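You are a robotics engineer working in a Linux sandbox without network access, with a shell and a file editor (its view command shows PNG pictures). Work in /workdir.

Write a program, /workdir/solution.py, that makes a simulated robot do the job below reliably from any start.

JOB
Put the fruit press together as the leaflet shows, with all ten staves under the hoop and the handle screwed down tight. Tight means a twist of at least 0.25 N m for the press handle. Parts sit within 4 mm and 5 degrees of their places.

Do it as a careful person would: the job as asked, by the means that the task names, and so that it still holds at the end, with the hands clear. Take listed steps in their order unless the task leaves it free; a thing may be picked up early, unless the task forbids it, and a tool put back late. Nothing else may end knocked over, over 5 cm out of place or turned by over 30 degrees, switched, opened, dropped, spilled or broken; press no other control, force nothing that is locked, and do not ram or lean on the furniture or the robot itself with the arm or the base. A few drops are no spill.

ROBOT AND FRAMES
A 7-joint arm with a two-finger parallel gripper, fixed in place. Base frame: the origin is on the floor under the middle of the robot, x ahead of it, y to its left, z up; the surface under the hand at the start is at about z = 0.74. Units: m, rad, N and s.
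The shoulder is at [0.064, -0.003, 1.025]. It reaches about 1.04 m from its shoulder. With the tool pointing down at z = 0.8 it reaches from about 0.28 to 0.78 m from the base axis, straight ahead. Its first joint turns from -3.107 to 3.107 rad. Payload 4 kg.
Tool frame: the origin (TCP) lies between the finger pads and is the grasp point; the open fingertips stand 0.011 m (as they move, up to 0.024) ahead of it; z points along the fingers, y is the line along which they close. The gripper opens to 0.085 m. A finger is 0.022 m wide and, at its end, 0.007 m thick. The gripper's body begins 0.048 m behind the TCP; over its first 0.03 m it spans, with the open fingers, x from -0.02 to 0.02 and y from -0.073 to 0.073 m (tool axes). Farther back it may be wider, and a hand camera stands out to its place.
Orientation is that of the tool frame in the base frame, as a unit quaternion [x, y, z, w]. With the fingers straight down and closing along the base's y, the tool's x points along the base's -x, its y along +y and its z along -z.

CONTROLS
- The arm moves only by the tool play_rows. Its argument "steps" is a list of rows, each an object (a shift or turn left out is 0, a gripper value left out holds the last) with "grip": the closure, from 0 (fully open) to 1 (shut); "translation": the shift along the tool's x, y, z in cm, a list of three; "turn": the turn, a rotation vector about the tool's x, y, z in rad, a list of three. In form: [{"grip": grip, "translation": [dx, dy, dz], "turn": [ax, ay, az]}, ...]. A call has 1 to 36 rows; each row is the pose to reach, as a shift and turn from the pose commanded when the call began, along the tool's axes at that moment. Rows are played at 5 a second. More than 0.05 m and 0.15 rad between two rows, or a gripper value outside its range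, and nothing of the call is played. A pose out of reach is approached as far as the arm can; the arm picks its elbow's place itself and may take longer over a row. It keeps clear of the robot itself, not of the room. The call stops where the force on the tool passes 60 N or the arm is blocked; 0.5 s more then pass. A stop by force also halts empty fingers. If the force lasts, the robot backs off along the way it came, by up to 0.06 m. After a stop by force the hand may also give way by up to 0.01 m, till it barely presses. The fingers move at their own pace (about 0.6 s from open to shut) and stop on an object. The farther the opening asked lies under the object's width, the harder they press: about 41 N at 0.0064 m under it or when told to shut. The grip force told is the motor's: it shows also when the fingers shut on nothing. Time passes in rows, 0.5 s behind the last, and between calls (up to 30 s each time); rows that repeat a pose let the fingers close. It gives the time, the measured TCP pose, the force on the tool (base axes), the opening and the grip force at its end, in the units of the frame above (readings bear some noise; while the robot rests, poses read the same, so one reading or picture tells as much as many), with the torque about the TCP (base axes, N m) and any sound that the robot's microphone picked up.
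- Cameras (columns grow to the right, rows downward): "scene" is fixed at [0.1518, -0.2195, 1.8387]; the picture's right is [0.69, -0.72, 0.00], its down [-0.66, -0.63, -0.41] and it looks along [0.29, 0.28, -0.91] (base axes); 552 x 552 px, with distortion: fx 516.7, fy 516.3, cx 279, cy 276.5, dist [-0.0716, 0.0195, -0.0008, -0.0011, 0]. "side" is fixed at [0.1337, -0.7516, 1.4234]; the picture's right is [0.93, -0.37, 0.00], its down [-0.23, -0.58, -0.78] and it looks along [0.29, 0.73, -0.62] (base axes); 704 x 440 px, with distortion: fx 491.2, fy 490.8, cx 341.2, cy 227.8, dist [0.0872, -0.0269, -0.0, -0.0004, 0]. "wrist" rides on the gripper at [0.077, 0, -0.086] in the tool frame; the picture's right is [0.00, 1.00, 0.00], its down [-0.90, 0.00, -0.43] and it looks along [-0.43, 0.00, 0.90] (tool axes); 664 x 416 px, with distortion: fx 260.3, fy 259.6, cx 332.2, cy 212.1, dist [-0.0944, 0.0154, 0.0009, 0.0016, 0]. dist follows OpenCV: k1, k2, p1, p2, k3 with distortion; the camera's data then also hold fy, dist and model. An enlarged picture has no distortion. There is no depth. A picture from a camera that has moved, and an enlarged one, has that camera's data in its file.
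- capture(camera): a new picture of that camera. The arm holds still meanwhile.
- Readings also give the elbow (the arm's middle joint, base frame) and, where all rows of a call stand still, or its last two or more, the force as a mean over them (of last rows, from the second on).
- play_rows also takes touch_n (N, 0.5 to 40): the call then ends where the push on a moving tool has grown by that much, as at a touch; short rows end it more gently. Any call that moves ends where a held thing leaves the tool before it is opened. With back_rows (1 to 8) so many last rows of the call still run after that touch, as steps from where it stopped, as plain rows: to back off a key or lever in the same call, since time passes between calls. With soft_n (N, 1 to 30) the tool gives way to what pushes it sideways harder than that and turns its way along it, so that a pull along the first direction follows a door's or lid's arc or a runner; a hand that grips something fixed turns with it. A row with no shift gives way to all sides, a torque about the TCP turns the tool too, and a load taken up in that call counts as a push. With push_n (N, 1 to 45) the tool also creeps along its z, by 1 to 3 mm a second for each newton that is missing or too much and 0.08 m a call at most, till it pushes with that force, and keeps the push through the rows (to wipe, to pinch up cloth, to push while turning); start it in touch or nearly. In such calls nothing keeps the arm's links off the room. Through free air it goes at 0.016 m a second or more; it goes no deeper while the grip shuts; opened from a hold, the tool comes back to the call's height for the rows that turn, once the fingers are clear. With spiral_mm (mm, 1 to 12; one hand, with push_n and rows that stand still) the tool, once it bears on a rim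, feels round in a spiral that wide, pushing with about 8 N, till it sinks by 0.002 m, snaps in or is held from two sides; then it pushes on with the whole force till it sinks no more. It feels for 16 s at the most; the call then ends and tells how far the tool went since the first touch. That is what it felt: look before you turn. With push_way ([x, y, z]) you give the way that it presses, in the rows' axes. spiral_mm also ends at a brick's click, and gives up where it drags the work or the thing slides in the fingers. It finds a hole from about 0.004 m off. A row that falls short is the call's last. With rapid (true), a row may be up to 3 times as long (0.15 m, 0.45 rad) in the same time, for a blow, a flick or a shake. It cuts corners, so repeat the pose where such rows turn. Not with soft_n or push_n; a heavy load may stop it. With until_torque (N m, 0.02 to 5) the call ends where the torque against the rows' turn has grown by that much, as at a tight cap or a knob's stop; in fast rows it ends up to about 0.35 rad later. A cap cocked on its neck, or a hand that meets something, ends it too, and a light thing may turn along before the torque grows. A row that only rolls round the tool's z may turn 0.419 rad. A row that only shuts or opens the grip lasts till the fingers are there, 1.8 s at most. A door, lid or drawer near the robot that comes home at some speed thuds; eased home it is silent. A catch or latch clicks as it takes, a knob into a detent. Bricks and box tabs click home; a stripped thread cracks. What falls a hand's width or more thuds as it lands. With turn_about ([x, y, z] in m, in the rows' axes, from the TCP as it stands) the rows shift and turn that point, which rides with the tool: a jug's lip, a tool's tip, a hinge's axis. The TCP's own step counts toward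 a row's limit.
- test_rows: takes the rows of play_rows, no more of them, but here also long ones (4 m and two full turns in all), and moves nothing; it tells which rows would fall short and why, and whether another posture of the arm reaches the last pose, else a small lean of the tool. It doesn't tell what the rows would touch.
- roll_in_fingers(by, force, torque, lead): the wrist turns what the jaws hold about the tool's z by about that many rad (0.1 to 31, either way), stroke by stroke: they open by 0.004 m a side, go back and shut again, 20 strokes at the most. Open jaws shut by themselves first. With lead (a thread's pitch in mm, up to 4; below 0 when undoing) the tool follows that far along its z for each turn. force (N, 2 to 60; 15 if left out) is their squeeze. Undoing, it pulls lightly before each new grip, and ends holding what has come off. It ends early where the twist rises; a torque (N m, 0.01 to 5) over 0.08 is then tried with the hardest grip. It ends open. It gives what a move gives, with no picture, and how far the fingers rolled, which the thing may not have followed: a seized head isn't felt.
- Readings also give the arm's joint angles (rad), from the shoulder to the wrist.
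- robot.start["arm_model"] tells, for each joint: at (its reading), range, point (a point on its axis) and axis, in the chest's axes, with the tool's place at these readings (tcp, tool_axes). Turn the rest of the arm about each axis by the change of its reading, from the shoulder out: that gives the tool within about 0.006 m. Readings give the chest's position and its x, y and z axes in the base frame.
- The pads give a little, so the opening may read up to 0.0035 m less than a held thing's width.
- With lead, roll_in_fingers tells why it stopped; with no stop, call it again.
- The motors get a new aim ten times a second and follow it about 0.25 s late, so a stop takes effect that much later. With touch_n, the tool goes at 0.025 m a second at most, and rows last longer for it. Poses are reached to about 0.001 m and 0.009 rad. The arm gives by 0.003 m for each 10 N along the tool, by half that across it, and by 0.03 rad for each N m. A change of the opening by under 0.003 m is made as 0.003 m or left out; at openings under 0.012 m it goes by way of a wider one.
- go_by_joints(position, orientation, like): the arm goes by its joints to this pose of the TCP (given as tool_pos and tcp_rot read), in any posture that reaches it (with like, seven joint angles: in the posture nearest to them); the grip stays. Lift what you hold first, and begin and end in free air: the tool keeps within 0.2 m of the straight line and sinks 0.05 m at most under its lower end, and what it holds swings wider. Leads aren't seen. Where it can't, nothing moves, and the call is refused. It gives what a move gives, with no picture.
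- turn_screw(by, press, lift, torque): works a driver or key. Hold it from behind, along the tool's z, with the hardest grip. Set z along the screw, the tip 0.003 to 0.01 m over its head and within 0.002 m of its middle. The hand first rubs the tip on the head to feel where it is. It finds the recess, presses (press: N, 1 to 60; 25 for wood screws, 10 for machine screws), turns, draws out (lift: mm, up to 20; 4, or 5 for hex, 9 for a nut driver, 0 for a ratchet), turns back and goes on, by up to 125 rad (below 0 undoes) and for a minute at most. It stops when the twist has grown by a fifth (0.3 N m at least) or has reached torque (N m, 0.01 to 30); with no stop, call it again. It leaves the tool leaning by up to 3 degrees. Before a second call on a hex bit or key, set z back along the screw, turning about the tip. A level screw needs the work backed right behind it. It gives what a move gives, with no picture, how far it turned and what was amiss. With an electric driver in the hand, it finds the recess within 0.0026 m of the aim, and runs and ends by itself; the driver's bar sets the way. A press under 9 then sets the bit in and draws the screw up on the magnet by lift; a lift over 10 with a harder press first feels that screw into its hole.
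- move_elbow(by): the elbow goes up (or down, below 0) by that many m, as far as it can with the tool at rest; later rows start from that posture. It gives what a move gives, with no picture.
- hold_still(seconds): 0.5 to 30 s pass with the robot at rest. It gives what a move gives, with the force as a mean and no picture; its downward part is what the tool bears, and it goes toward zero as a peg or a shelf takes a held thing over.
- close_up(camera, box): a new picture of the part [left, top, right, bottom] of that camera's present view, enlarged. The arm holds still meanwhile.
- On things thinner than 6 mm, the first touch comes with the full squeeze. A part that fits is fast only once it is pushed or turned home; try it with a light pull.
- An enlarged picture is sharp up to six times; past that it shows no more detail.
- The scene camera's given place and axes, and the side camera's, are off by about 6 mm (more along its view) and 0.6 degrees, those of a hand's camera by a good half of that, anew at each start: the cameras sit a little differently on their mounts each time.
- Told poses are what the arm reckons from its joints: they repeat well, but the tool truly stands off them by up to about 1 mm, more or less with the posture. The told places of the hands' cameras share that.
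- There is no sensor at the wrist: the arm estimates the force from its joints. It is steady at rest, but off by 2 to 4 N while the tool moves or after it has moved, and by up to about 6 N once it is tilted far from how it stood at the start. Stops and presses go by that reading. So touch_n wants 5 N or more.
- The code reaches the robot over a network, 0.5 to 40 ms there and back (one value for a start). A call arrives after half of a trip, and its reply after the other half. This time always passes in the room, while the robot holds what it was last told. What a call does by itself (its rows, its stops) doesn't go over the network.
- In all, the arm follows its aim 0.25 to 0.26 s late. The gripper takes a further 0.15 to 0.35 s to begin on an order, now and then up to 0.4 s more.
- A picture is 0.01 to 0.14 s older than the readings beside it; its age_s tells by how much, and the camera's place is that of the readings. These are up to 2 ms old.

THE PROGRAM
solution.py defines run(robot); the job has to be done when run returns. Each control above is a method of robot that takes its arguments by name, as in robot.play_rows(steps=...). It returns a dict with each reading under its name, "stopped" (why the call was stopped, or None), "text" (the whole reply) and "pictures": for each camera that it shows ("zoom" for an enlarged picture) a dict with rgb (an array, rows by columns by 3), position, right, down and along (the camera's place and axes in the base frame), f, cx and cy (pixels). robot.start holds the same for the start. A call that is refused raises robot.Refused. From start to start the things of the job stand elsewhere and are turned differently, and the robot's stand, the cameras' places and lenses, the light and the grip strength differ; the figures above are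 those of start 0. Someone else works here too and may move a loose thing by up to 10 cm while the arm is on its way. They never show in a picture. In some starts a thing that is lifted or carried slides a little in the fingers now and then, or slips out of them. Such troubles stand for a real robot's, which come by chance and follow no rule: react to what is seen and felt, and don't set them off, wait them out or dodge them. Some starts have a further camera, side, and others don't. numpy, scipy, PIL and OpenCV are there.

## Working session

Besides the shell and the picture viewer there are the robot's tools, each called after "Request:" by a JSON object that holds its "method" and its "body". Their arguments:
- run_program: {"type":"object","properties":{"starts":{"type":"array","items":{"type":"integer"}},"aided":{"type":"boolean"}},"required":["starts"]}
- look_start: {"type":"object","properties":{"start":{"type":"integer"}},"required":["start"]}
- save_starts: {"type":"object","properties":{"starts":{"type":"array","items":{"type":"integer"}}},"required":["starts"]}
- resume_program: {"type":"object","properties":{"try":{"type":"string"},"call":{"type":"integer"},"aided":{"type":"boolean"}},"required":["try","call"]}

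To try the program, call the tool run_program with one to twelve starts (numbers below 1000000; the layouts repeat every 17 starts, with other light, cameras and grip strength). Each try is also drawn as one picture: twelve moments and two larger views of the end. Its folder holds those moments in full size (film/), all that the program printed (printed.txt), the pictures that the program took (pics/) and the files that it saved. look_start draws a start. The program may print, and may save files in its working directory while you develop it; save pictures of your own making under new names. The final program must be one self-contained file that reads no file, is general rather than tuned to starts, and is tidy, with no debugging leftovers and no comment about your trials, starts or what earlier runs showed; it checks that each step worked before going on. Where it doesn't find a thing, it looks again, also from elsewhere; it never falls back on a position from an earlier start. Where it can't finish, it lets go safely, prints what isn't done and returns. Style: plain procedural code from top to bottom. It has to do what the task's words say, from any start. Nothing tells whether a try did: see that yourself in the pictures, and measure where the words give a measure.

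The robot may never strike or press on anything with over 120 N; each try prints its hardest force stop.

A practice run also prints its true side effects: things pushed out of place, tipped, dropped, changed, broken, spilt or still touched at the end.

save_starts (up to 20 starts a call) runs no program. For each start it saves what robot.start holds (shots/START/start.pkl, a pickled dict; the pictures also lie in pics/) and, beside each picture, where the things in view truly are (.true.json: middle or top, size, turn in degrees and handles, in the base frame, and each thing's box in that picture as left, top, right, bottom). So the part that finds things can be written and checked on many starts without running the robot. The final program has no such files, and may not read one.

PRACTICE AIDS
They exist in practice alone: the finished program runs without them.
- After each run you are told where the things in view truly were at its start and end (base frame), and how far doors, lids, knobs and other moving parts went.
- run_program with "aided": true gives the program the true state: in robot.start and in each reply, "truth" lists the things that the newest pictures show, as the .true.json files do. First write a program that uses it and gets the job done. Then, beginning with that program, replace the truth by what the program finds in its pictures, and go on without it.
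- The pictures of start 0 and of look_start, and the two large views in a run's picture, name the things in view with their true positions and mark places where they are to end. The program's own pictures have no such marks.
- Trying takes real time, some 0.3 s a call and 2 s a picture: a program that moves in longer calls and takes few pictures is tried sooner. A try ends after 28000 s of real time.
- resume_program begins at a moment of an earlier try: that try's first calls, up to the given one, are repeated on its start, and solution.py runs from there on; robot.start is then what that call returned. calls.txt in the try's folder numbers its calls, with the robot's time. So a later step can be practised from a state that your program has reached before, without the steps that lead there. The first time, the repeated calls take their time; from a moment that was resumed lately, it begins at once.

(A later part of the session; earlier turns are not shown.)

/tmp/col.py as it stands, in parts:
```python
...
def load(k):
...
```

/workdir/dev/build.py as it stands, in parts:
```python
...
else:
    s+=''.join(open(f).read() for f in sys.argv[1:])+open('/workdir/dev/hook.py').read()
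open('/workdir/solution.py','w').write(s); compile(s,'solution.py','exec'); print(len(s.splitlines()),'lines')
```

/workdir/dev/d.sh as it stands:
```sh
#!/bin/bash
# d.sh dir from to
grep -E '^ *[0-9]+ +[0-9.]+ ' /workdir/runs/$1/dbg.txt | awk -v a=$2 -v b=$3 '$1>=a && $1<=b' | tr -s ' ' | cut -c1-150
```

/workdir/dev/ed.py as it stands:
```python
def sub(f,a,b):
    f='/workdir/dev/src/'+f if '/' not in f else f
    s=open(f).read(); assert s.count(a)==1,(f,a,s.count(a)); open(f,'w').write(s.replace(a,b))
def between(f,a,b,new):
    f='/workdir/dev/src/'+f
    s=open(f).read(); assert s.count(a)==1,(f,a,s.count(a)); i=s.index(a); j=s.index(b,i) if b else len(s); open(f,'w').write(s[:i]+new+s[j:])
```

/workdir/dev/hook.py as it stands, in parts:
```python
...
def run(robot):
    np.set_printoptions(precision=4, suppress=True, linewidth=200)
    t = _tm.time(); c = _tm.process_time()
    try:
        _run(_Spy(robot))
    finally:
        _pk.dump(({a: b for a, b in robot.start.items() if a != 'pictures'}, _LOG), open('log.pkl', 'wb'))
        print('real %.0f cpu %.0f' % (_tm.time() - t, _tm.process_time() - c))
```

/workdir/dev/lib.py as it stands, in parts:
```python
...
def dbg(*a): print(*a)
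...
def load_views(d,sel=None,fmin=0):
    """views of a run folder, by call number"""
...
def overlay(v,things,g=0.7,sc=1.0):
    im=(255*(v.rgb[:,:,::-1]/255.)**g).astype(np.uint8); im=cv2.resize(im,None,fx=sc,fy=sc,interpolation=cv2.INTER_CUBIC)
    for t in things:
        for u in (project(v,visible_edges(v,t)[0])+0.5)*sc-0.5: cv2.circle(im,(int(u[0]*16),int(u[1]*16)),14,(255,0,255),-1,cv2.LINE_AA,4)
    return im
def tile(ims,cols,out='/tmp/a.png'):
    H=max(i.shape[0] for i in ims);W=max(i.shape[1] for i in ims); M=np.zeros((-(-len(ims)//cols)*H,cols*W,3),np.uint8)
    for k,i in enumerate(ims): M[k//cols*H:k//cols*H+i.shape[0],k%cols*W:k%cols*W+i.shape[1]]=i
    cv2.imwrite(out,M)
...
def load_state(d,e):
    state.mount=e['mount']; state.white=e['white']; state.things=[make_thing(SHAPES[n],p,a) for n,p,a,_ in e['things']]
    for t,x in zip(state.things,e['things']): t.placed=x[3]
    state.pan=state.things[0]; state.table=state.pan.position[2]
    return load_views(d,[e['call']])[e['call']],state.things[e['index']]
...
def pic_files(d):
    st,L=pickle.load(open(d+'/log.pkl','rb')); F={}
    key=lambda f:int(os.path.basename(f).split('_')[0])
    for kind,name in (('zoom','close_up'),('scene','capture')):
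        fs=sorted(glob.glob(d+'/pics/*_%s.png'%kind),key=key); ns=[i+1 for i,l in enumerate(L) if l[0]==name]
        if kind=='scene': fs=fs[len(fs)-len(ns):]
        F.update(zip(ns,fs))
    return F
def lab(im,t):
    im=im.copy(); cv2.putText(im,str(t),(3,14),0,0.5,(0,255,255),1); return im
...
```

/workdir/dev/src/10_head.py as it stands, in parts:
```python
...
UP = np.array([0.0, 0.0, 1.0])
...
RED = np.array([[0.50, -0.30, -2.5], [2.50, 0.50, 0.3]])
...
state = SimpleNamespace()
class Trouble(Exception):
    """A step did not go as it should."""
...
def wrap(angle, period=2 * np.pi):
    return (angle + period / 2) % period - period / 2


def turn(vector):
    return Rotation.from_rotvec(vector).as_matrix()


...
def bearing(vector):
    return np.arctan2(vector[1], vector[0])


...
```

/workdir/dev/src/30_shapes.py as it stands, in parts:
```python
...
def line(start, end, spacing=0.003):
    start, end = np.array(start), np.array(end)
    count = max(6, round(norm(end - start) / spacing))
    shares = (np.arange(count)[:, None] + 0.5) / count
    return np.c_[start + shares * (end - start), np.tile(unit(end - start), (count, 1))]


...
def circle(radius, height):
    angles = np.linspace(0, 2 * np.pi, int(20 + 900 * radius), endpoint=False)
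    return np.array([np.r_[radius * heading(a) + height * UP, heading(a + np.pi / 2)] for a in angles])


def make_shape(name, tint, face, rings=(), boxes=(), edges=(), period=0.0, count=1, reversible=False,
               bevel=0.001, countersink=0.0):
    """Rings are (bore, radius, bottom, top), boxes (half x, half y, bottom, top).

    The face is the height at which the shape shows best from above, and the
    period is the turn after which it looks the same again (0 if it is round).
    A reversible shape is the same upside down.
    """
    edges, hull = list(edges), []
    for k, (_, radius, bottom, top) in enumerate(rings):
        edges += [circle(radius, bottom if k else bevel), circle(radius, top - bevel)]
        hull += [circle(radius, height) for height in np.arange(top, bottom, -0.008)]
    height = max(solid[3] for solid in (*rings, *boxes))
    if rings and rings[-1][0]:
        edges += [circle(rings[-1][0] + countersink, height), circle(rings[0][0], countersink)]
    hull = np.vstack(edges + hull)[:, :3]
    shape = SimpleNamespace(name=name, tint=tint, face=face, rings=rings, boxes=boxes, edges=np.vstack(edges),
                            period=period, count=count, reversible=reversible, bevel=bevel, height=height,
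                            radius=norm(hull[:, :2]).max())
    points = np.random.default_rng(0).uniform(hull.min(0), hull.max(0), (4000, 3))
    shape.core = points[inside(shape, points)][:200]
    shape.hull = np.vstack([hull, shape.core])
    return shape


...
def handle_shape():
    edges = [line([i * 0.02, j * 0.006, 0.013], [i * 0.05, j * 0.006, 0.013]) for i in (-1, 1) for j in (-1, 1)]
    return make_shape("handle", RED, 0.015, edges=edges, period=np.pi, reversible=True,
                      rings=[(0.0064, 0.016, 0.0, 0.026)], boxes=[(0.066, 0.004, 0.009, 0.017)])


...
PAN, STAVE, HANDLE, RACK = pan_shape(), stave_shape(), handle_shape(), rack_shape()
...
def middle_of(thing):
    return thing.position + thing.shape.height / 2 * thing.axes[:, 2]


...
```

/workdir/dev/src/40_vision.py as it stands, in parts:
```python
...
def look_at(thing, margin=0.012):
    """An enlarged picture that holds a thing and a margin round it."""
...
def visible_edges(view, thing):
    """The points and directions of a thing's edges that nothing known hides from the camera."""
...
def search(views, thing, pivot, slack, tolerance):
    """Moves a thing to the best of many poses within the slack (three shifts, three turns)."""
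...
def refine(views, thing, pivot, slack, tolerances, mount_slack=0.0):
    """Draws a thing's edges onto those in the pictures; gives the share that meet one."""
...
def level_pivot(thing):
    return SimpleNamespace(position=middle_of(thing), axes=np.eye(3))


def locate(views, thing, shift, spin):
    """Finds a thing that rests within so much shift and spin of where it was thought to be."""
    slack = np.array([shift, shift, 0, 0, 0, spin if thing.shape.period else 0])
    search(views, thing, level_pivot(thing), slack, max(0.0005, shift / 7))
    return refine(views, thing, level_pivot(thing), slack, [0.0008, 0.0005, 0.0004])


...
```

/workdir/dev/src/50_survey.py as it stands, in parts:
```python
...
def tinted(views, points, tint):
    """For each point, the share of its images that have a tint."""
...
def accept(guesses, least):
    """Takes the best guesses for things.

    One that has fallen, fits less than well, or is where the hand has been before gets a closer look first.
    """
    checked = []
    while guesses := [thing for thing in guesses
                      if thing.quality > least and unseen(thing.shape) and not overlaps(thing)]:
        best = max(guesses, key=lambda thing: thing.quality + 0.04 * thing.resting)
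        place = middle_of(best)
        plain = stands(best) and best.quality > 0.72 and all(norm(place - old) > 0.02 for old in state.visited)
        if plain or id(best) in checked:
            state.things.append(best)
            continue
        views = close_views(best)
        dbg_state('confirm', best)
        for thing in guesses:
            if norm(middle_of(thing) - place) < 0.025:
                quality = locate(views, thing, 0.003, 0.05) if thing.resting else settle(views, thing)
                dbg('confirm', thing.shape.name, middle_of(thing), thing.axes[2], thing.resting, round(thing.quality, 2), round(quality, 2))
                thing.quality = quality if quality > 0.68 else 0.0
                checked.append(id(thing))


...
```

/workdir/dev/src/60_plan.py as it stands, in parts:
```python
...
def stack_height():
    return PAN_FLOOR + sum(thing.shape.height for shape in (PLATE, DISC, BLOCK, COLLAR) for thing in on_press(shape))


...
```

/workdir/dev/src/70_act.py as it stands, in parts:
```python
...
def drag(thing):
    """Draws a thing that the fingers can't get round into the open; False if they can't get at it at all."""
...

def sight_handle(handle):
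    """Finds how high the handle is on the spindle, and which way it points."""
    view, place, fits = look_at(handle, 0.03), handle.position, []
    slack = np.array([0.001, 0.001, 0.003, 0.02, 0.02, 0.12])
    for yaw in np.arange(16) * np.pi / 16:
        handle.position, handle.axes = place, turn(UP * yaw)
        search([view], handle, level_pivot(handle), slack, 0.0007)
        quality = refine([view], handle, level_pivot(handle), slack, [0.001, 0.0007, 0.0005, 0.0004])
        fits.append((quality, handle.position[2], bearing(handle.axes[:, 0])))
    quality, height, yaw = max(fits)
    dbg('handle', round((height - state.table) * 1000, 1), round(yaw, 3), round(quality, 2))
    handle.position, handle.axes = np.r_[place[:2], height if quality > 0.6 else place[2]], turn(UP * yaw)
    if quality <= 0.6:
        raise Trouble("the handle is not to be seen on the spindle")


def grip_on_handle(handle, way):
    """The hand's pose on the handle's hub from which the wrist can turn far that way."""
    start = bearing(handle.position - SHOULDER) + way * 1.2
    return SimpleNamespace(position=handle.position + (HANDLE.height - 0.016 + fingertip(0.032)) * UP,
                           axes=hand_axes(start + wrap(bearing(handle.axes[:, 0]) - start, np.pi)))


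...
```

Request:
{"method": "run_program", "body": {"starts": [0,3,5], "aided": true}}

```text
start 0: the program ran to its end; ended at 232 s after 126 calls; force stops 0; side effects: none; picture: runs/017_start0/film.png
truly, at the start (base frame, m): oak stave middle [0.476, 0.119, 0.787], turned -102.0 degrees; oak stave middle [0.594, 0.093, 0.787], turned 155.0 degrees; oak stave middle [0.658, 0.478, 0.787], turned -50.0 degrees; oak stave middle [0.498, 0.077, 0.787], turned 139.0 degrees; oak stave middle [0.321, 0.097, 0.787], turned -152.0 degrees; oak stave middle [0.343, -0.013, 0.787], turned -26.0 degrees; oak stave middle [0.423, 0.108, 0.787], turned -145.0 degrees; oak stave middle [0.678, 0.128, 0.787], turned 52.0 degrees; oak stave middle [0.356, 0.048, 0.787], turned 109.0 degrees; oak stave middle [0.403, 0.221, 0.787], turned 113.0 degrees; drain plate middle [0.462, -0.344, 0.749], turned 169.0 degrees; pressing disc middle [0.691, -0.235, 0.754], turned -68.0 degrees; pressure block middle [0.27, 0.364, 0.752], turned 20.0 degrees; pressure block middle [0.683, 0.224, 0.752], turned 164.0 degrees; basket hoop middle [0.756, -0.049, 0.749], turned 9.0 degrees; thrust collar middle [0.318, -0.085, 0.746], turned -91.0 degrees
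truly, at the end (base frame, m): oak stave middle [0.476, 0.119, 0.787], turned -102.0 degrees; oak stave middle [0.594, 0.093, 0.787], turned 155.0 degrees; oak stave middle [0.658, 0.478, 0.787], turned -50.0 degrees; oak stave middle [0.498, 0.077, 0.787], turned 139.0 degrees; oak stave middle [0.321, 0.097, 0.787], turned -152.0 degrees; oak stave middle [0.343, -0.013, 0.787], turned -26.0 degrees; oak stave middle [0.423, 0.108, 0.787], turned -145.0 degrees; oak stave middle [0.678, 0.128, 0.787], turned 52.0 degrees; oak stave middle [0.356, 0.048, 0.787], turned 109.0 degrees; oak stave middle [0.403, 0.221, 0.787], turned 113.0 degrees; drain plate middle [0.462, -0.344, 0.749], turned 169.0 degrees; pressing disc middle [0.691, -0.235, 0.754], turned -68.0 degrees; pressure block middle [0.27, 0.364, 0.752], turned 20.0 degrees; pressure block middle [0.39, -0.185, 0.752], turned 104.0 degrees; basket hoop middle [0.756, -0.049, 0.749], turned 9.0 degrees; thrust collar middle [0.318, -0.085, 0.746], turned -91.0 degrees
real 405 cpu 64

start 3: the program ran to its end; ended at 427 s after 194 calls; force stops 0; side effects: none; picture: runs/017_start3/film.png
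truly, at the start (base frame, m): oak stave middle [0.378, 0.191, 0.787], turned 127.0 degrees; oak stave middle [0.527, 0.098, 0.787], turned -164.0 degrees; oak stave middle [0.667, 0.081, 0.787], turned -10.0 degrees; oak stave middle [0.368, 0.307, 0.787], turned 24.0 degrees; oak stave middle [0.682, 0.401, 0.787], turned -17.0 degrees; oak stave middle [0.738, 0.098, 0.787], turned -91.0 degrees; oak stave middle [0.56, 0.051, 0.787], turned 118.0 degrees; oak stave middle [0.344, 0.42, 0.787], turned -180.0 degrees; oak stave middle [0.516, 0.474, 0.787], turned 157.0 degrees; oak stave middle [0.656, 0.335, 0.787], turned 3.0 degrees; drain plate middle [0.515, -0.299, 0.749], turned 166.0 degrees; pressing disc middle [0.482, -0.451, 0.754], turned 87.0 degrees; pressure block middle [0.654, 0.498, 0.752], turned -8.0 degrees; pressure block middle [0.529, 0.547, 0.752], turned 36.0 degrees; basket hoop middle [0.817, -0.203, 0.749], turned -80.0 degrees; thrust collar middle [0.686, -0.326, 0.746], turned -88.0 degrees
truly, at the end (base frame, m): oak stave middle [0.378, 0.191, 0.787], turned 127.0 degrees; oak stave middle [0.527, 0.098, 0.787], turned -164.0 degrees; oak stave middle [0.667, 0.081, 0.787], turned -10.0 degrees; oak stave middle [0.368, 0.307, 0.787], turned 24.0 degrees; oak stave middle [0.682, 0.401, 0.787], turned -17.0 degrees; oak stave middle [0.738, 0.098, 0.787], turned -91.0 degrees; oak stave middle [0.56, 0.051, 0.787], turned 118.0 degrees; oak stave middle [0.344, 0.42, 0.787], turned -180.0 degrees; oak stave middle [0.516, 0.474, 0.787], turned 157.0 degrees; oak stave middle [0.656, 0.335, 0.787], turned 3.0 degrees; drain plate middle [0.515, -0.299, 0.749], turned 166.0 degrees; pressing disc middle [0.482, -0.451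, 0.754], turned 87.0 degrees; pressure block middle [0.654, 0.498, 0.752], turned -8.0 degrees; pressure block middle [0.416, -0.177, 0.752], turned -54.0 degrees; basket hoop middle [0.817, -0.203, 0.749], turned -80.0 degrees; thrust collar middle [0.686, -0.326, 0.746], turned -88.0 degrees
real 723 cpu 136

start 5: the program crashed; ended at 134 s after 76 calls; force stops 0; side effects: none; picture: runs/017_start5/film.png
truly, at the start (base frame, m): oak stave middle [0.609, 0.405, 0.787], turned -55.0 degrees; oak stave middle [0.343, 0.005, 0.787], turned -45.0 degrees; oak stave middle [0.416, 0.377, 0.787], turned 75.0 degrees; oak stave middle [0.712, 0.421, 0.787], turned 20.0 degrees; oak stave middle [0.636, 0.041, 0.787], turned -118.0 degrees; oak stave middle [0.663, 0.216, 0.787], turned -135.0 degrees; oak stave middle [0.65, 0.09, 0.787], turned 121.0 degrees; oak stave middle [0.529, 0.056, 0.787], turned -15.0 degrees; oak stave middle [0.584, 0.482, 0.787], turned 5.0 degrees; oak stave middle [0.338, 0.394, 0.787], turned -5.0 degrees; drain plate middle [0.518, -0.3, 0.749], turned 19.0 degrees; pressing disc middle [0.735, -0.3, 0.754], turned 135.0 degrees; pressure block middle [0.528, 0.448, 0.752], turned 15.0 degrees; pressure block middle [0.643, 0.305, 0.752], turned 108.0 degrees; basket hoop middle [0.802, -0.073, 0.749], turned -3.0 degrees; thrust collar middle [0.619, -0.474, 0.746], turned 149.0 degrees
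truly, at the end (base frame, m): oak stave middle [0.609, 0.405, 0.787], turned -55.0 degrees; oak stave middle [0.343, 0.005, 0.787], turned -45.0 degrees; oak stave middle [0.416, 0.377, 0.787], turned 75.0 degrees; oak stave middle [0.712, 0.421, 0.787], turned 20.0 degrees; oak stave middle [0.636, 0.041, 0.787], turned -118.0 degrees; oak stave middle [0.663, 0.216, 0.787], turned -135.0 degrees; oak stave middle [0.65, 0.09, 0.787], turned 121.0 degrees; oak stave middle [0.529, 0.056, 0.787], turned -15.0 degrees; oak stave middle [0.584, 0.482, 0.787], turned 5.0 degrees; oak stave middle [0.338, 0.394, 0.787], turned -5.0 degrees; drain plate middle [0.518, -0.3, 0.749], turned 19.0 degrees; pressing disc middle [0.735, -0.3, 0.754], turned 135.0 degrees; pressure block middle [0.435, 0.081, 0.752], turned -121.0 degrees; pressure block middle [0.643, 0.305, 0.752], turned 108.0 degrees; basket hoop middle [0.802, -0.073, 0.749], turned -3.0 degrees; thrust collar middle [0.619, -0.474, 0.746], turned 149.0 degrees
real 238 cpu 35
Traceback (most recent call last):
  File "solution.py", line 1590, in run
    _run(_Spy(robot))
    ~~~~^^^^^^^^^^^^^
  File "solution.py", line 1535, in run
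    pick(thing, best.grasp)
    ~~~~^^^^^^^^^^^^^^^^^^^
  File "solution.py", line 1220, in pick
    raise Trouble(f"the {thing.shape.name} is not where it was seen")
<run_path>.Trouble: the handle is not where it was seen
```

```bash
cd /workdir/dev && for s in 0 3 5; do echo == $s; ./d.sh 017_start$s 0 999 | grep -vE 'held|over|down|grip|panshift' | cut -c1-200; done
```

```text
== 0
 40 50.0 pan [ 0.5215 -0.0501 0.7401] 0.3130607081618811 0.9520159000567859 [-0.9952 0.1841 5.7605 -1.3136 2.8716 0.4833]
 40 50.0 rack 0.0235 [0.95 0.94 0.73 0.58 0.55 0.49 0.3 ]
 40 50.0 hoop 0.018 [0.78]
 40 50.0 pressing disc 0.015 [0.93 0.32 0.32 0.25 0.24]
 40 50.0 drain plate 0.003 [0.94 0.36 0.34 0.27 0.15]
 40 50.0 handle 0.015 [0.89 0.47 0.39]
 40 50.0 block 0.023 [0.84 0.84 0.52 0.48 0.43 0.4 0.34]
 40 50.0 collar 0.011 [0.93]
 40 50.0 stave 0.093 [0.92 0.92 0.91 0.88 0.86 0.86 0.85 0.81 0.81 0.81 0.53 0.5 ]
 40 50.0 world saved
 40 50.0 TROUBLE min() iterable argument is empty
 42 50.0 trouble [('pressure block', [0.27, 0.364, 0.752], 0), ('pressure block', [0.683, 0.224, 0.752], 0)]
 44 75.8 plan block [ 0.3864 -0.1898 0.7661] 1.54 lean 0.7 0.87 gap 0.002 width 0.052
 48 86.1 pick block [0.6834 0.2237 0.7401] [-0.5572 0.3865 0. ] 0.98
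 60 104.5 is_at block 0.97 1.4
 62 104.5 laid [('pressure block', [0.27, 0.364, 0.752], 0), ('pressure block', [0.379, -0.2, 0.766], 90)]
 62 104.5 drag block [ 0.38 -0.2 0.7661] [-0.53 -0.848 0. ] [0.0424 0.0424 0. ] 0.0
 65 116.4 touch [ 0.3 0.2 -0.7391] [-0.1, -0.2, 0.6]
 66 120.1 dragged [ 42.4 42.2 -19.5391] [0.2, 0.6, -0.5]
 69 122.7 TROUBLE the block is not where it was drawn to
 71 122.7 trouble [('pressure block', [0.27, 0.364, 0.752], 0), ('pressure block', [0.39, -0.185, 0.752], 0)]
 76 134.0 pick handle [0.6732 0.3709 0.7401] [-1.1417 -0.6387 0. ] 0.91
 86 152.8 handle [('pressure block', [0.27, 0.364, 0.752], 0), ('pressure block', [0.39, -0.185, 0.752], 0)]
110 172.9 rack 0.0235 [0.95 0.95 0.74 0.6 0.57 0.49 0.43]
110 172.9 hoop 0.018 [0.8]
110 172.9 pressing disc 0.015 [0.92 0.35 0.29 0.28 0.25]
110 172.9 drain plate 0.003 [0.95 0.36 0.36 0.17 0.14]
110 172.9 handle 0.015 [0.62 0.26 0.24]
110 172.9 block 0.023 [0.82 0.82 0.54 0.45 0.43 0.43 0.42]
110 172.9 collar 0.011 [0.91]
110 172.9 stave 0.093 [0.92 0.9 0.89 0.88 0.86 0.86 0.86 0.82 0.8 0.8 0.55 0.46]
110 172.9 handle 0.015 [0.62 0.26 0.24]
114 196.2 confirm handle [0.364 0.372 0.7531] [0. 0. 1.] True 0.62 0.5
114 196.2 fallen handle [0.84 0.78 0.67 0.76 0.83 0.66 0.61 0.56 0.58 0.5 0.47 0.54 0.54 0.53]
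118 213.2 confirm handle [0.3626 0.3757 0.7543] [ 0.0516 -0.9984 -0.023 ] False 0.84 0.91
118 213.2 confirm handle [0.3627 0.3758 0.7542] [0.051 0.9979 0.0406] False 0.78 0.91
118 213.2 confirm handle [0.3645 0.3721 0.7536] [-0.0567 0.1883 0.9805] False 0.67 0.66
118 213.2 confirm handle [0.3627 0.373 0.7621] [ 0.0595 -0.9978 -0.0306] False 0.76 0.77
118 213.2 confirm handle [0.3625 0.3757 0.7545] [ 0.124 0.9923 -0.0059] False 0.83 0.83
118 213.2 confirm handle [0.3616 0.3732 0.7736] [ 0.1288 0.9916 -0.0083] False 0.66 0.57
118 213.2 world saved
118 213.2 [('handle', array([0.3626, 0.3757, 0.7543]), array([-0.7624, 0.6467, -0.023 ]))]
118 213.2 drag handle [0.3626 0.3757 0.7543] [-0.7624 0.6467 -0.023 ] [ 0.0424 -0.0424 0. ] 0.0
120 225.8 touch [0.2218 0.8549 0.589 ] [-0.5, 1.0, 0.9]
121 229.5 dragged [ 42.2218 -42.8451 -17.011 ] [-1.4, 4.0, 1.9]
124 232.1 TROUBLE the handle is not where it was drawn to
126 232.1 end [('pressure block', [0.27, 0.364, 0.752], 0), ('pressure block', [0.39, -0.185, 0.752], 0)]
== 3
 40 50.9 pan [ 0.5717 -0.0992 0.74 ] 0.3125696331927145 0.8390975579521507 [-0.7732 3.6703 -3.116 -1.3334 -3.6542 -2.8538]
 40 50.9 rack 0.0235 [0.87 0.83 0.66 0.64 0.63 0.58 0.55]
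 40 50.9 hoop 0.018 [0.7]
 40 50.9 pressing disc 0.015 [0.88 0.37 0.31 0.3 0.25]
 40 50.9 drain plate 0.003 [0.77 0.35 0.35 0.33 0.25]
 40 50.9 handle 0.015 [0.77 0.31 0.23]
 40 50.9 block 0.023 [0.77 0.62 0.34 0.32 0.29 0.26 0.23]
 40 50.9 collar 0.011 [0.8 0.41 0.27 0.24 0.23]
 40 50.9 stave 0.093 [0.84 0.83 0.81 0.81 0.78 0.78 0.76 0.74 0.71 0.66 0.63 0.48]
 40 50.9 block 0.023 [0.7 0.34 0.32 0.29 0.23]
 44 80.5 confirm block [0.5293 0.5474 0.752 ] [0. 0. 1.] True 0.7 0.84
 44 80.5 stave 0.093 [0.81 0.66 0.34 0.33 0.26 0.25 0.18]
 49 92.5 confirm stave [0.3779 0.1916 0.7875] [0. 0. 1.] True 0.66 0.97
 49 92.5 hoop 0.018 [0.7]
 54 102.8 confirm hoop [ 0.8164 -0.2021 0.7495] [0. 0. 1.] True 0.7 0.64
 54 102.8 fallen hoop [0.63 0.56 0.57 0.55 0.55 0.44 0.38 0.29 0.36 0.34 0.25 0.28 0.21 0.24]
 58 122.3 confirm hoop [ 0.8125 -0.2 0.7556] [-0.069 0.0711 -0.9951] False 0.56 0.57
 58 122.3 confirm hoop [ 0.8137 -0.2008 0.7468] [0.148 0.0331 0.9884] False 0.57 0.59
 70 141.4 fallen hoop [0.47 0.52 0.48 0.5 0.53 0.38 0.47 0.45 0.46 0.45 0.38 0.42 0.37 0.19]
 70 141.4 world saved
 70 141.4 TROUBLE min() iterable argument is empty
 72 141.4 trouble [('pressure block', [0.654, 0.498, 0.752], 0), ('pressure block', [0.529, 0.547, 0.752], 0)]
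 74 159.2 plan block [ 0.4061 -0.1897 0.766 ] 1.85 lean 0.7 0.87 gap 0.002 width 0.052
 78 168.1 pick block [0.5293 0.5474 0.74 ] [-0.7897 0.3845 0. ] 0.98
 91 189.6 is_at block 0.94 3.5
 93 189.6 laid [('pressure block', [0.654, 0.498, 0.752], 0), ('pressure block', [0.403, -0.202, 0.766], 90)]
 93 189.6 drag block [ 0.4 -0.2 0.766] [-0.507 -0.8619 0. ] [0.023 0.0554 0. ] 0.0
 96 201.1 touch [ 1. -0.8 -1.5774] [-0.8, 0.7, 1.9]
 97 204.8 dragged [ 22.7 55.9 -19.0774] [0.4, -1.2, 0.9]
100 207.3 TROUBLE the block is not where it was drawn to
102 207.3 trouble [('pressure block', [0.654, 0.498, 0.752], 0), ('pressure block', [0.416, -0.177, 0.752], 0)]
107 218.6 pick handle [0.7053 0.2091 0.74 ] [-1.5001 -0.0415 0. ] 0.89
117 237.7 handle [('pressure block', [0.654, 0.498, 0.752], 0), ('pressure block', [0.416, -0.177, 0.752], 0)]
141 259.2 rack 0.0235 [0.86 0.86 0.66 0.65 0.63 0.59 0.56]
141 259.2 hoop 0.018 [0.71]
141 259.2 pressing disc 0.015 [0.88 0.42 0.37 0.28 0.24]
141 259.2 drain plate 0.003 [0.78 0.36 0.31 0.23 0.15]
141 259.2 handle 0.015 [0.53 0.21 0.14]
141 259.2 block 0.023 [0.76 0.71 0.39 0.36 0.29 0.25 0.21]
141 259.2 collar 0.011 [0.78 0.38 0.23 0.23 0.18]
141 259.2 stave 0.093 [0.86 0.83 0.82 0.82 0.81 0.77 0.75 0.72 0.72 0.69 0.66 0.58]
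141 259.2 block 0.023 [0.71 0.39 0.36 0.29 0.25]
147 288.0 confirm block [ 0.4159 -0.1759 0.752 ] [0. 0. 1.] True 0.71 0.84
147 288.0 stave 0.093 [0.73 0.69 0.39 0.34 0.23 0.23 0.22]
153 303.1 confirm stave [0.3779 0.1918 0.7875] [0. 0. 1.] True 0.69 0.95
153 303.1 hoop 0.018 [0.71]
158 313.2 confirm hoop [ 0.8164 -0.2021 0.7495] [0. 0. 1.] True 0.71 0.64
158 313.2 handle 0.015 [0.53 0.21 0.14]
158 313.2 fallen handle [0.55 0.78 0.6 0.59 0.69 0.3 0.37 0.34 0.32 0.41 0.42 0.35 0.4 0.37]
164 334.9 confirm handle [0.3967 0.0794 0.7548] [0.007 0.2574 0.9663] False 0.55 0.7
164 334.9 confirm handle [0.3967 0.0833 0.7554] [-0.0681 -0.9965 0.0492] False 0.78 0.91
164 334.9 confirm handle [0.3968 0.0825 0.758 ] [-0.0262 0.9936 0.1101] False 0.6 0.82
164 334.9 confirm handle [0.3979 0.0783 0.7492] [-0.1079 0.1383 0.9845] False 0.59 0.67
164 334.9 confirm handle [0.3966 0.0832 0.7549] [ 0.0775 -0.9959 0.0464] False 0.69 0.83
164 334.9 fallen hoop [0.58 0.51 0.53 0.51 0.58 0.33 0.21 0.3 0.22 0.31 0.33 0.3 0.18 0.19]
169 355.9 confirm hoop [ 0.8139 -0.2008 0.7493] [0.0757 0.0118 0.9971] False 0.58 0.61
169 355.9 confirm hoop [ 0.8124 -0.2 0.7561] [-0.1005 0.1136 -0.9884] False 0.58 0.6
169 355.9 fallen hoop [0.6 0.6 0.61 0.57 0.55 0.44 0.41 0.43 0.23 0.22 0.31 0.23 0.34 0.21]
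173 375.7 confirm hoop [ 0.8153 -0.2023 0.7512] [-0.0644 0.1319 -0.9892] False 0.6 0.51
173 375.7 confirm hoop [ 0.8121 -0.2018 0.7538] [ 0.082 0.0483 -0.9955] False 0.57 0.54
185 394.9 fallen hoop [0.47 0.5 0.5 0.47 0.48 0.46 0.44 0.4 0.35 0.39 0.41 0.37 0.35 0.36]
185 394.9 world saved
185 394.9 [('handle', array([0.3967, 0.0833, 0.7554]), array([ 0.1485, -0.9877, 0.0492]))]
185 394.9 drag handle [0.3967 0.0833 0.7554] [ 0.1485 -0.9877 0.0492] [ 0.023 -0.0554 0. ] 0.0
188 420.5 touch [ 1.3244 0.107 -0.7845] [-0.9, -1.1, 1.4]
189 424.2 dragged [ 24.3244 -54.993 -5.2845] [-0.6, -0.1, 0.5]
192 426.9 TROUBLE the handle is not where it was drawn to
194 426.9 end [('pressure block', [0.654, 0.498, 0.752], 0), ('pressure block', [0.416, -0.177, 0.752], 0)]
== 5
 40 49.9 pan [ 0.5228 -0.0999 0.7401] 0.3146958407421511 0.9503382949932341 [-2.4064 1.6935 -1.6153 -2.0712 -0.7275 -2.5914]
 40 49.9 rack 0.0235 [0.97 0.95 0.72 0.69 0.68 0.6 0.53]
 40 49.9 hoop 0.018 [0.79]
 40 49.9 pressing disc 0.015 [0.95 0.43 0.42 0.25 0.23]
 40 49.9 drain plate 0.003 [0.89 0.38 0.38 0.32 0.26]
 40 49.9 handle 0.015 [0.83 0.31 0.19]
 40 49.9 block 0.023 [0.86 0.86 0.49 0.47 0.33 0.32 0.29]
 40 49.9 collar 0.011 [0.93 0.48 0.39 0.31 0.27]
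 40 49.9 stave 0.093 [0.92 0.91 0.9 0.88 0.88 0.88 0.87 0.86 0.86 0.83 0.53 0.43]
 40 49.9 world saved
 40 49.9 TROUBLE min() iterable argument is empty
 42 49.9 trouble [('pressure block', [0.528, 0.448, 0.752], 0), ('pressure block', [0.643, 0.305, 0.752], 0)]
 44 75.6 plan block [0.4419 0.0481 0.766 ] 1.82 lean 0.7 0.87 gap 0.002 width 0.052
 48 85.2 pick block [0.5288 0.4483 0.7401] [-0.1327 -0.5213 0. ] 0.99
 60 104.1 is_at block 0.95 3.0
 62 104.1 laid [('pressure block', [0.442, 0.061, 0.766], 90), ('pressure block', [0.643, 0.305, 0.752], 0)]
 62 104.1 drag block [0.44 0.06 0.766] [-0.156 0.9878 0. ] [-0.023 0.0554 0. ] 0.0
 65 118.1 touch [ 0.8 -0.7 -1.5408] [1.1, 0.2, 1.0]
 66 121.8 dragged [-23. 56. -18.8408] [1.7, 1.0, -0.2]
 69 124.5 TROUBLE the block is not where it was drawn to
 71 124.5 trouble [('pressure block', [0.435, 0.081, 0.752], 180), ('pressure block', [0.643, 0.305, 0.752], 0)]
 76 134.2 pick handle [0.3728 0.2257 0.7401] [1.6436 4.0659 0. ] 0.16
```

```bash
cd /workdir/dev && cat > /tmp/p6.py <<'EOF'
exec(open('/workdir/dev/lib.py').read())
d='/workdir/runs/017_start3'
S=pickle.load(open(d+'/states.pkl','rb'))
e=[s for s in S if s['tag']=='confirm' and s['things'][s['index']][0]=='hoop'][0]
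v,t=load_state(d,e)
V=[v for n,v in load_views(d,range(50,55)).items()]
print(len(V), locate(V,t,0.003,0.05), t.position)
tile([overlay(v,[],g=0.5) for v in V]+[overlay(v,[t],g=0.5) for v in V],2)
EOF
python3 /tmp/p6.py
```

```text
2 0.6433333333333333 [ 0.8164 -0.2021  0.74  ]
```

View /tmp/a.png

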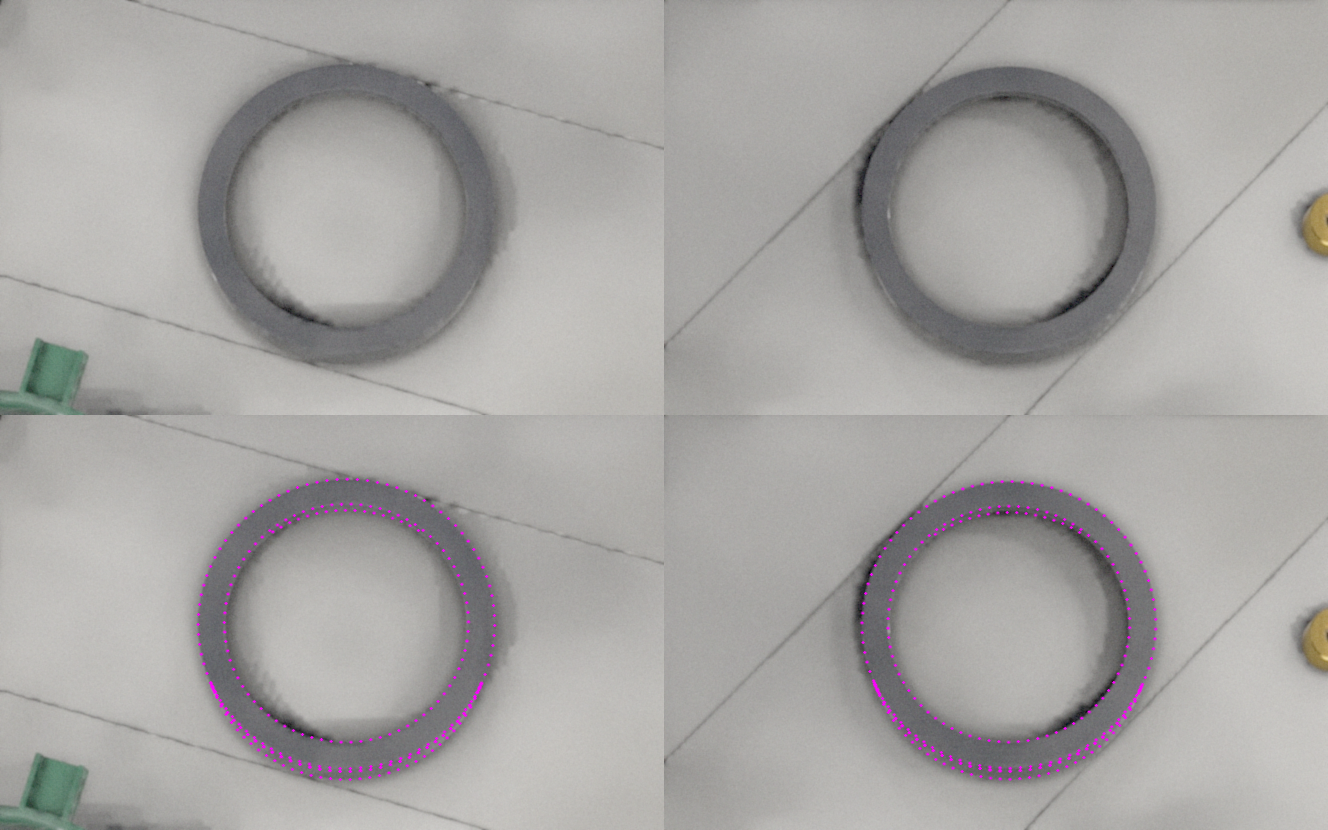

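```bash
cd /workdir/dev && cat > /tmp/e.py <<'EOF'
exec(open('/workdir/dev/ed.py').read())
sub('30_shapes.py','''    for k, (_, radius, bottom, top) in enumerate(rings):
        edges += [circle(radius, bottom if k else bevel), circle(radius, top - bevel)]
''','''    for radius in sorted({ring[1] for ring in rings}):
        bottom, *_, top = (height for ring in rings if ring[1] == radius for height in ring[2:])
        edges += [circle(radius, bottom or bevel), circle(radius, top - bevel)]
''')
sub('50_survey.py','quality if quality > 0.68 else 0.0','quality if quality > 0.68 - state.doubt / 4 else 0.0')
EOF
python3 /tmp/e.py; python3 /tmp/p6.py; cat > /tmp/p7.py <<'EOF'
exec(open('/workdir/dev/lib.py').read())
ims=[]
for s,ns in ((0,(118,124,126)),(3,(164,192,194))):
    d='/workdir/runs/017_start%d'%s; F=pic_files(d)
    for n in ns:
        k=max(x for x in F if x<=n and 'zoom' in F[x]); ims.append(lab(cv2.resize(cv2.imread(F[k]),None,fx=.7,fy=.7),(s,k)))
tile(ims,3)
EOF
python3 /tmp/p7.py
```

```text
2 0.7176724137931034 [ 0.8163 -0.2021  0.74  ]
```

View /tmp/a.png

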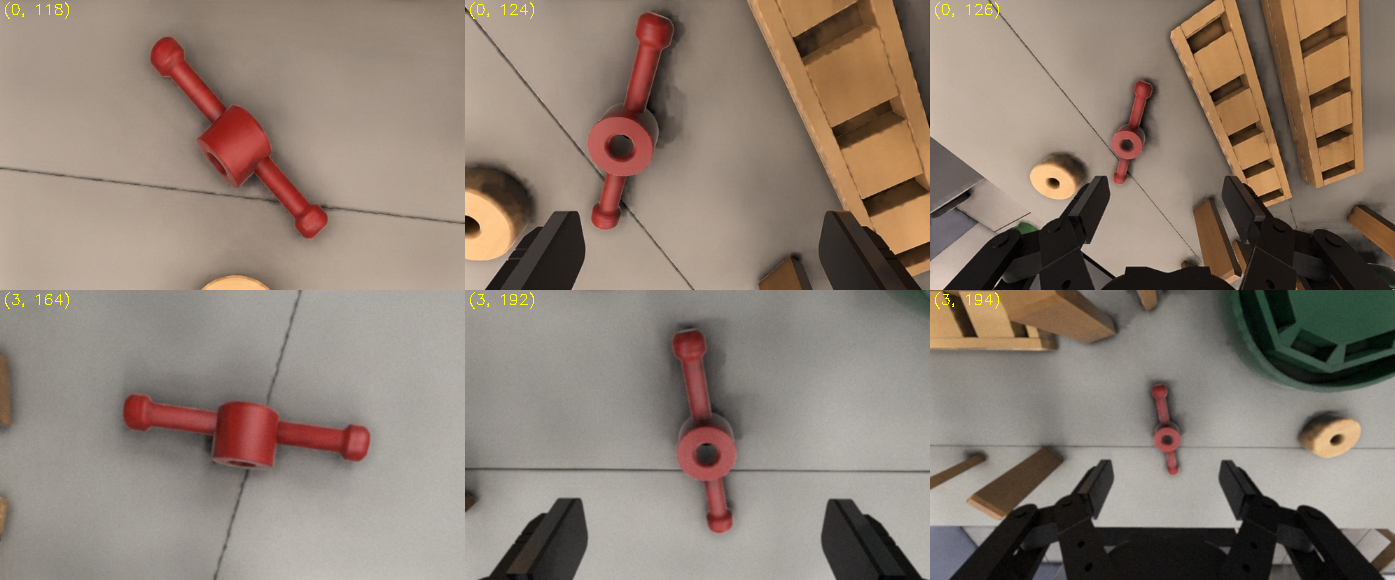

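```bash
cd /workdir/dev && ./d.sh 015_start28 375 425 | cut -c1-170; grep -h " handle [0-9]" ../runs/015_*/dbg.txt | grep -v "handle 0.015" | awk '{print $4,$5,$6}' | sort -k3 -n | head -20 | tr '\n' ';'
```

```text
379 660.5 twist [-0.0015 -0.001 0.2003] -3.0655682877147106 [-0.06, 0.43, -0.08] [-2.8, -0.2, 4.6] 0.032 None
382 663.0 handle 167.0 0.081 0.83
387 678.2 twist [-0.0017 -0.001 0.1996] -3.0655586149539817 [0.02, 0.39, -0.03] [-3.0, -2.9, 4.2] 0.032 None
390 680.7 handle 165.5 0.087 0.82
395 696.3 twist [-0.0015 -0.0012 0.1976] -3.063556199023102 [0.06, 0.17, -0.05] [-1.3, -0.9, 6.1] 0.032 None
398 698.8 handle 166.2 1.399 0.79
401 709.1 TROUBLE the fingers met something on the way to the handle [ 0.5728 -0.1996 0.9516] 0.0464 None
handle 0.91 0.7;163.9 0.339 0.73;171.3 2.638 0.74;162.6 0.354 0.76;165.2 0.337 0.76;166.2 1.399 0.79;168.2 3.035 0.79;163.1 0.22 0.8;165.1 2.325 0.8;handle 0.95 0.8;164.6 2.01 0.82;165.5 0.087 0.82;163.5 2.66 0.83;166.7 0.193 0.83;167.0 0.081 0.83;167.7 0.069 0.83;168.3 0.069 0.83;169.6 0.165 0.83;164.2 0.208 0.84;168.4 0.175 0.84;
```

```bash
cd /workdir/dev && cat > /tmp/p8.py <<'EOF'
exec(open('/workdir/dev/lib.py').read())
d='/workdir/runs/015_start28'
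S=pickle.load(open(d+'/states.pkl','rb'))
v,t=load_state(d,S[-1]); print(S[-1]['tag'],S[-1]['call'],t.shape.name)
t=[x for x in state.things if x.shape is HANDLE][0]
for x in state.things: x.placed=True
ims=[]
for n in (390,398):
    view=load_views(d,[n])[n]
    place=state.pan.position+0.1655*UP; fits=[]
    slack = np.array([0.001, 0.001, 0.003, 0.02, 0.02, 0.12])
    for yaw in np.arange(16) * np.pi / 16:
        t.position, t.axes = place, turn(UP * yaw)
        search([view], t, level_pivot(t), slack, 0.0007)
        q = refine([view], t, level_pivot(t), slack, [0.001, 0.0007, 0.0005, 0.0004])
        fits.append((round(q,2),round(bearing(t.axes[:,0]),2),len(visible_edges(view,t)[0]),t.position,t.axes))
    print([f[:3] for f in fits])
    for f in sorted(fits,key=lambda f:-f[0])[:2]:
        t.position,t.axes=f[3:]; ims.append(overlay(view,[t]))
tile(ims,2)
EOF
python3 /tmp/p8.py | sed 's/np.float64//g'
```

```text
after 357 handle
[((0.83), (0.09), 127), ((0.81), (0.09), 127), ((0.65), (0.33), 128), ((0.63), (0.6), 126), ((0.59), (0.89), 120), ((0.68), (1.02), 116), ((0.66), (1.06), 114), ((0.69), (1.48), 108), ((0.72), (1.6), 109), ((0.76), (1.68), 108), ((0.72), (2.09), 114), ((0.68), (2.14), 114), ((0.67), (2.31), 118), ((0.67), (2.44), 121), ((0.62), (2.85), 128), ((0.64), (2.98), 126)]
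[((0.8), (0.09), 127), ((0.76), (0.08), 127), ((0.66), (0.35), 128), ((0.68), (0.66), 124), ((0.63), (0.86), 119), ((0.69), (1.01), 115), ((0.7), (1.12), 114), ((0.75), (1.42), 105), ((0.76), (1.52), 108), ((0.71), (1.85), 107), ((0.73), (1.98), 104), ((0.67), (2.13), 105), ((0.7), (2.26), 115), ((0.6), (2.48), 121), ((0.61), (2.71), 127), ((0.69), (2.97), 127)]
```

View /tmp/a.png

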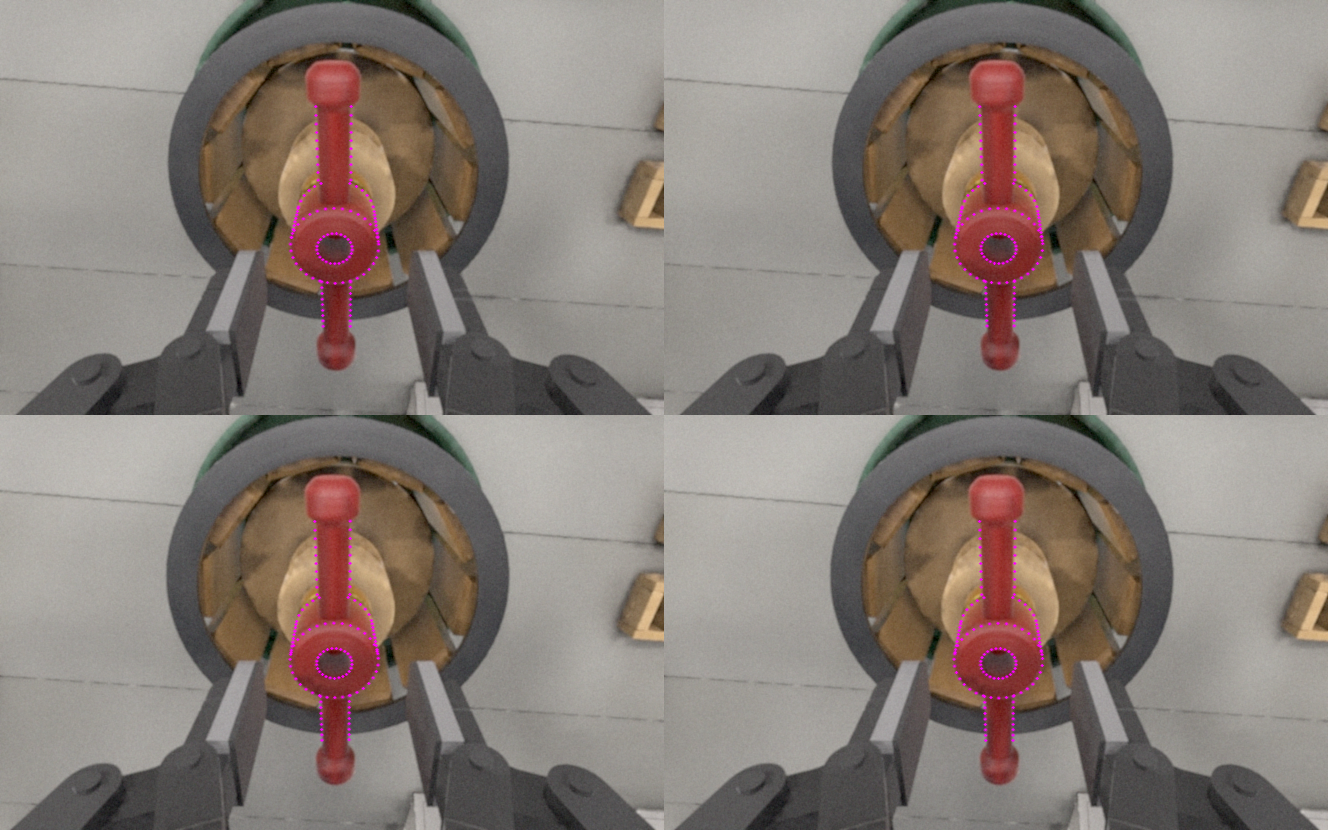

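```bash
cd /workdir/dev && cat > /tmp/p9.py <<'EOF'
exec(open('/workdir/dev/lib.py').read())
R={}
cases=[]
for d in sorted(glob.glob('/workdir/runs/015_start*')):
    H=[(int(m[1]),float(m[2]),float(m[3])) for m in (re.match(r'\s*(\d+)\s+[\d.]+ handle (1\d\d\.\d) (\S+) ',l) for l in open(d+'/dbg.txt')) if m]
    if not H: continue
    S=pickle.load(open(d+'/states.pkl','rb')); v,t=load_state(d,[s for s in S if s['tag']=='after'][-1])
    V=load_views(d,[h[0] for h in H]); t=[x for x in state.things if x.shape is HANDLE][0]; base=HANDLE.edges.copy()
    out={}
    for r in (0.005,0.0055,0.006):
        e=base.copy(); e[:40,1]=np.sign(e[:40,1])*r; HANDLE.edges=e; z=0.170; rows=[]
        for n,h,y in H:
            view=V[n]; place=state.pan.position+z*UP
            yaw = max(np.arange(48) * np.pi / 48, key=lambda yaw: tinted([view], place + HANDLE.core @ turn(UP * yaw).T, RED).sum())
            t.position,t.axes=place,turn(UP*yaw); slack = np.array([0.001, 0.001, 0.003, 0.02, 0.02, 0.12])
            search([view], t, level_pivot(t), slack, 0.0007)
            q = refine([view], t, level_pivot(t), slack, [0.001, 0.0007, 0.0005, 0.0004])
            z=t.position[2]-state.table; rows.append((q,z*1000,wrap(bearing(t.axes[:,0])-y,np.pi),wrap(yaw-bearing(t.axes[:,0]),np.pi)))
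        out[r]=np.array(rows)
    HANDLE.edges=base
    print(d[-7:],[(r,round(a[:,0].mean(),2),round(a[:,0].min(),2)) for r,a in out.items()], out[0.0055][:,1].round(1), abs(out[0.0055][:,2:]).max(0).round(2))
print(base[38:42], stack_height())
EOF
python3 /tmp/p9.py | sed 's/np.float64//g'
```

```text
start28 [(0.005, (0.84), (0.75)), (0.0055, (0.85), (0.77)), (0.006, (0.79), (0.74))] [171.2 169.1 168.  167.5 166.6 166.1 168.3 165.1 164.7 162.7 164. ] [1.31 0.14]
start31 [(0.005, (0.86), (0.78)), (0.0055, (0.92), (0.91)), (0.006, (0.88), (0.81))] [171.3 170.1 169.2 168.8 167.2 166.5 165.4 165.4 164.  164.6] [0.   0.07]
start32 [(0.005, (0.88), (0.83)), (0.0055, (0.92), (0.86)), (0.006, (0.89), (0.87))] [173.2 170.5 169.7 168.7 167.7 166.6 165.6 164.7 164.8 164.3] [0.01 0.04]
start33 [(0.005, (0.86), (0.78)), (0.0055, (0.93), (0.91)), (0.006, (0.87), (0.81))] [171.6 169.5 169.4 167.9 167.4 167.7 166.2 165.4 164.4 165.6] [0.   0.08]
start34 [(0.005, (0.86), (0.82)), (0.0055, (0.93), (0.87)), (0.006, (0.92), (0.83))] [171.6 170.6 169.2 168.5 167.1 166.5 165.4 164.8 163.5 164.4] [0.01 0.07]
start35 [(0.005, (0.87), (0.79)), (0.0055, (0.93), (0.91)), (0.006, (0.89), (0.87))] [172.2 170.9 169.6 169.  167.8 167.3 165.8 165.9 163.7 165.3] [0.01 0.05]
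start36 [(0.005, (0.86), (0.8)), (0.0055, (0.9), (0.84)), (0.006, (0.85), (0.8))] [171.7 171.  170.4 169.1 168.1 167.2 165.9 165.3 164.1 164.7] [0.01 0.06]
start37 [(0.005, (0.89), (0.83)), (0.0055, (0.94), (0.91)), (0.006, (0.91), (0.88))] [172.3 169.5 169.5 168.2 167.5 167.  165.6 165.5 164.2 164.6] [0.01 0.06]
start39 [(0.005, (0.87), (0.85)), (0.0055, (0.93), (0.9)), (0.006, (0.9), (0.84))] [172.3 170.4 170.1 169.  168.1 166.9 166.  166.  164.4 165.4] [0.01 0.04]
[[ 0.0455  0.006   0.013   1.      0.      0.    ]
 [ 0.0485  0.006   0.013   1.      0.      0.    ]
 [ 0.016   0.      0.001   0.      1.      0.    ]
 [ 0.0157  0.0029  0.001  -0.1837  0.983   0.    ]] 0.16499999999999998
```

```bash
cd /workdir/dev && cat > /tmp/e.py <<'EOF'
exec(open('/workdir/dev/ed.py').read())
sub('30_shapes.py','''line([i * 0.02, j * 0.006, 0.013], [i * 0.05, j * 0.006, 0.013]) for i in (-1, 1) for j in (-1, 1)]''',
'''line([i * 0.02, y, 0.013], [i * 0.05, y, 0.013]) for i in (-1, 1) for y in (-0.0055, 0.0055)]''')
between('70_act.py','def sight_handle(handle)','def grip_on_handle(','''def sight_handle(handle):
    """Finds which way the handle points, and how high it is on the spindle."""
    view, place = look_at(handle, 0.03), handle.position
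    handle.axes = max((turn(UP * yaw) for yaw in np.arange(48) * np.pi / 48),
                      key=lambda axes: tinted([view], place + HANDLE.core @ axes.T, RED).sum())
    slack = np.array([0.001, 0.001, 0.003, 0.02, 0.02, 0.15])
    search([view], handle, level_pivot(handle), slack, 0.0007)
    quality = refine([view], handle, level_pivot(handle), slack, [0.001, 0.0007, 0.0005, 0.0004])
    height, handle.position, handle.axes = handle.position[2], place, turn(UP * bearing(handle.axes[:, 0]))
    dbg('handle', round((height - state.table) * 1000, 1), round(bearing(handle.axes[:, 0]), 3), round(quality, 2))
    if quality < 0.6:
        raise Trouble("the handle is not to be seen on the spindle")
    handle.position = np.r_[place[:2], height]


''')
sub('/workdir/dev/hook.py',"""        print('real %.0f cpu %.0f' % (_tm.time() - t, _tm.process_time() - c))""","""        import resource; print('real %.0f cpu %.0f MB %d' % (_tm.time() - t, _tm.process_time() - c, resource.getrusage(0).ru_maxrss // 1024))""")
EOF
python3 /tmp/e.py; cat >> inject.py <<'EOF'
_plain_stand_up, _dragged = stand_up, []
def stand_up(thing):
    if thing.shape is STAVE and not _dragged and middle_of(thing)[2] < state.table + 0.03:
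        _dragged.append(1); dbg('forced drag', drag(thing), middle_of(thing))
    return _plain_stand_up(thing)
EOF
sed -i 's/SEED, P_STAVE, P_OTHER, MOST = .*/SEED, P_STAVE, P_OTHER, MOST = 2, 0.3, 0.25, 5/' inject.py; python3 build.py inject.py
```

```text
1598 lines
```

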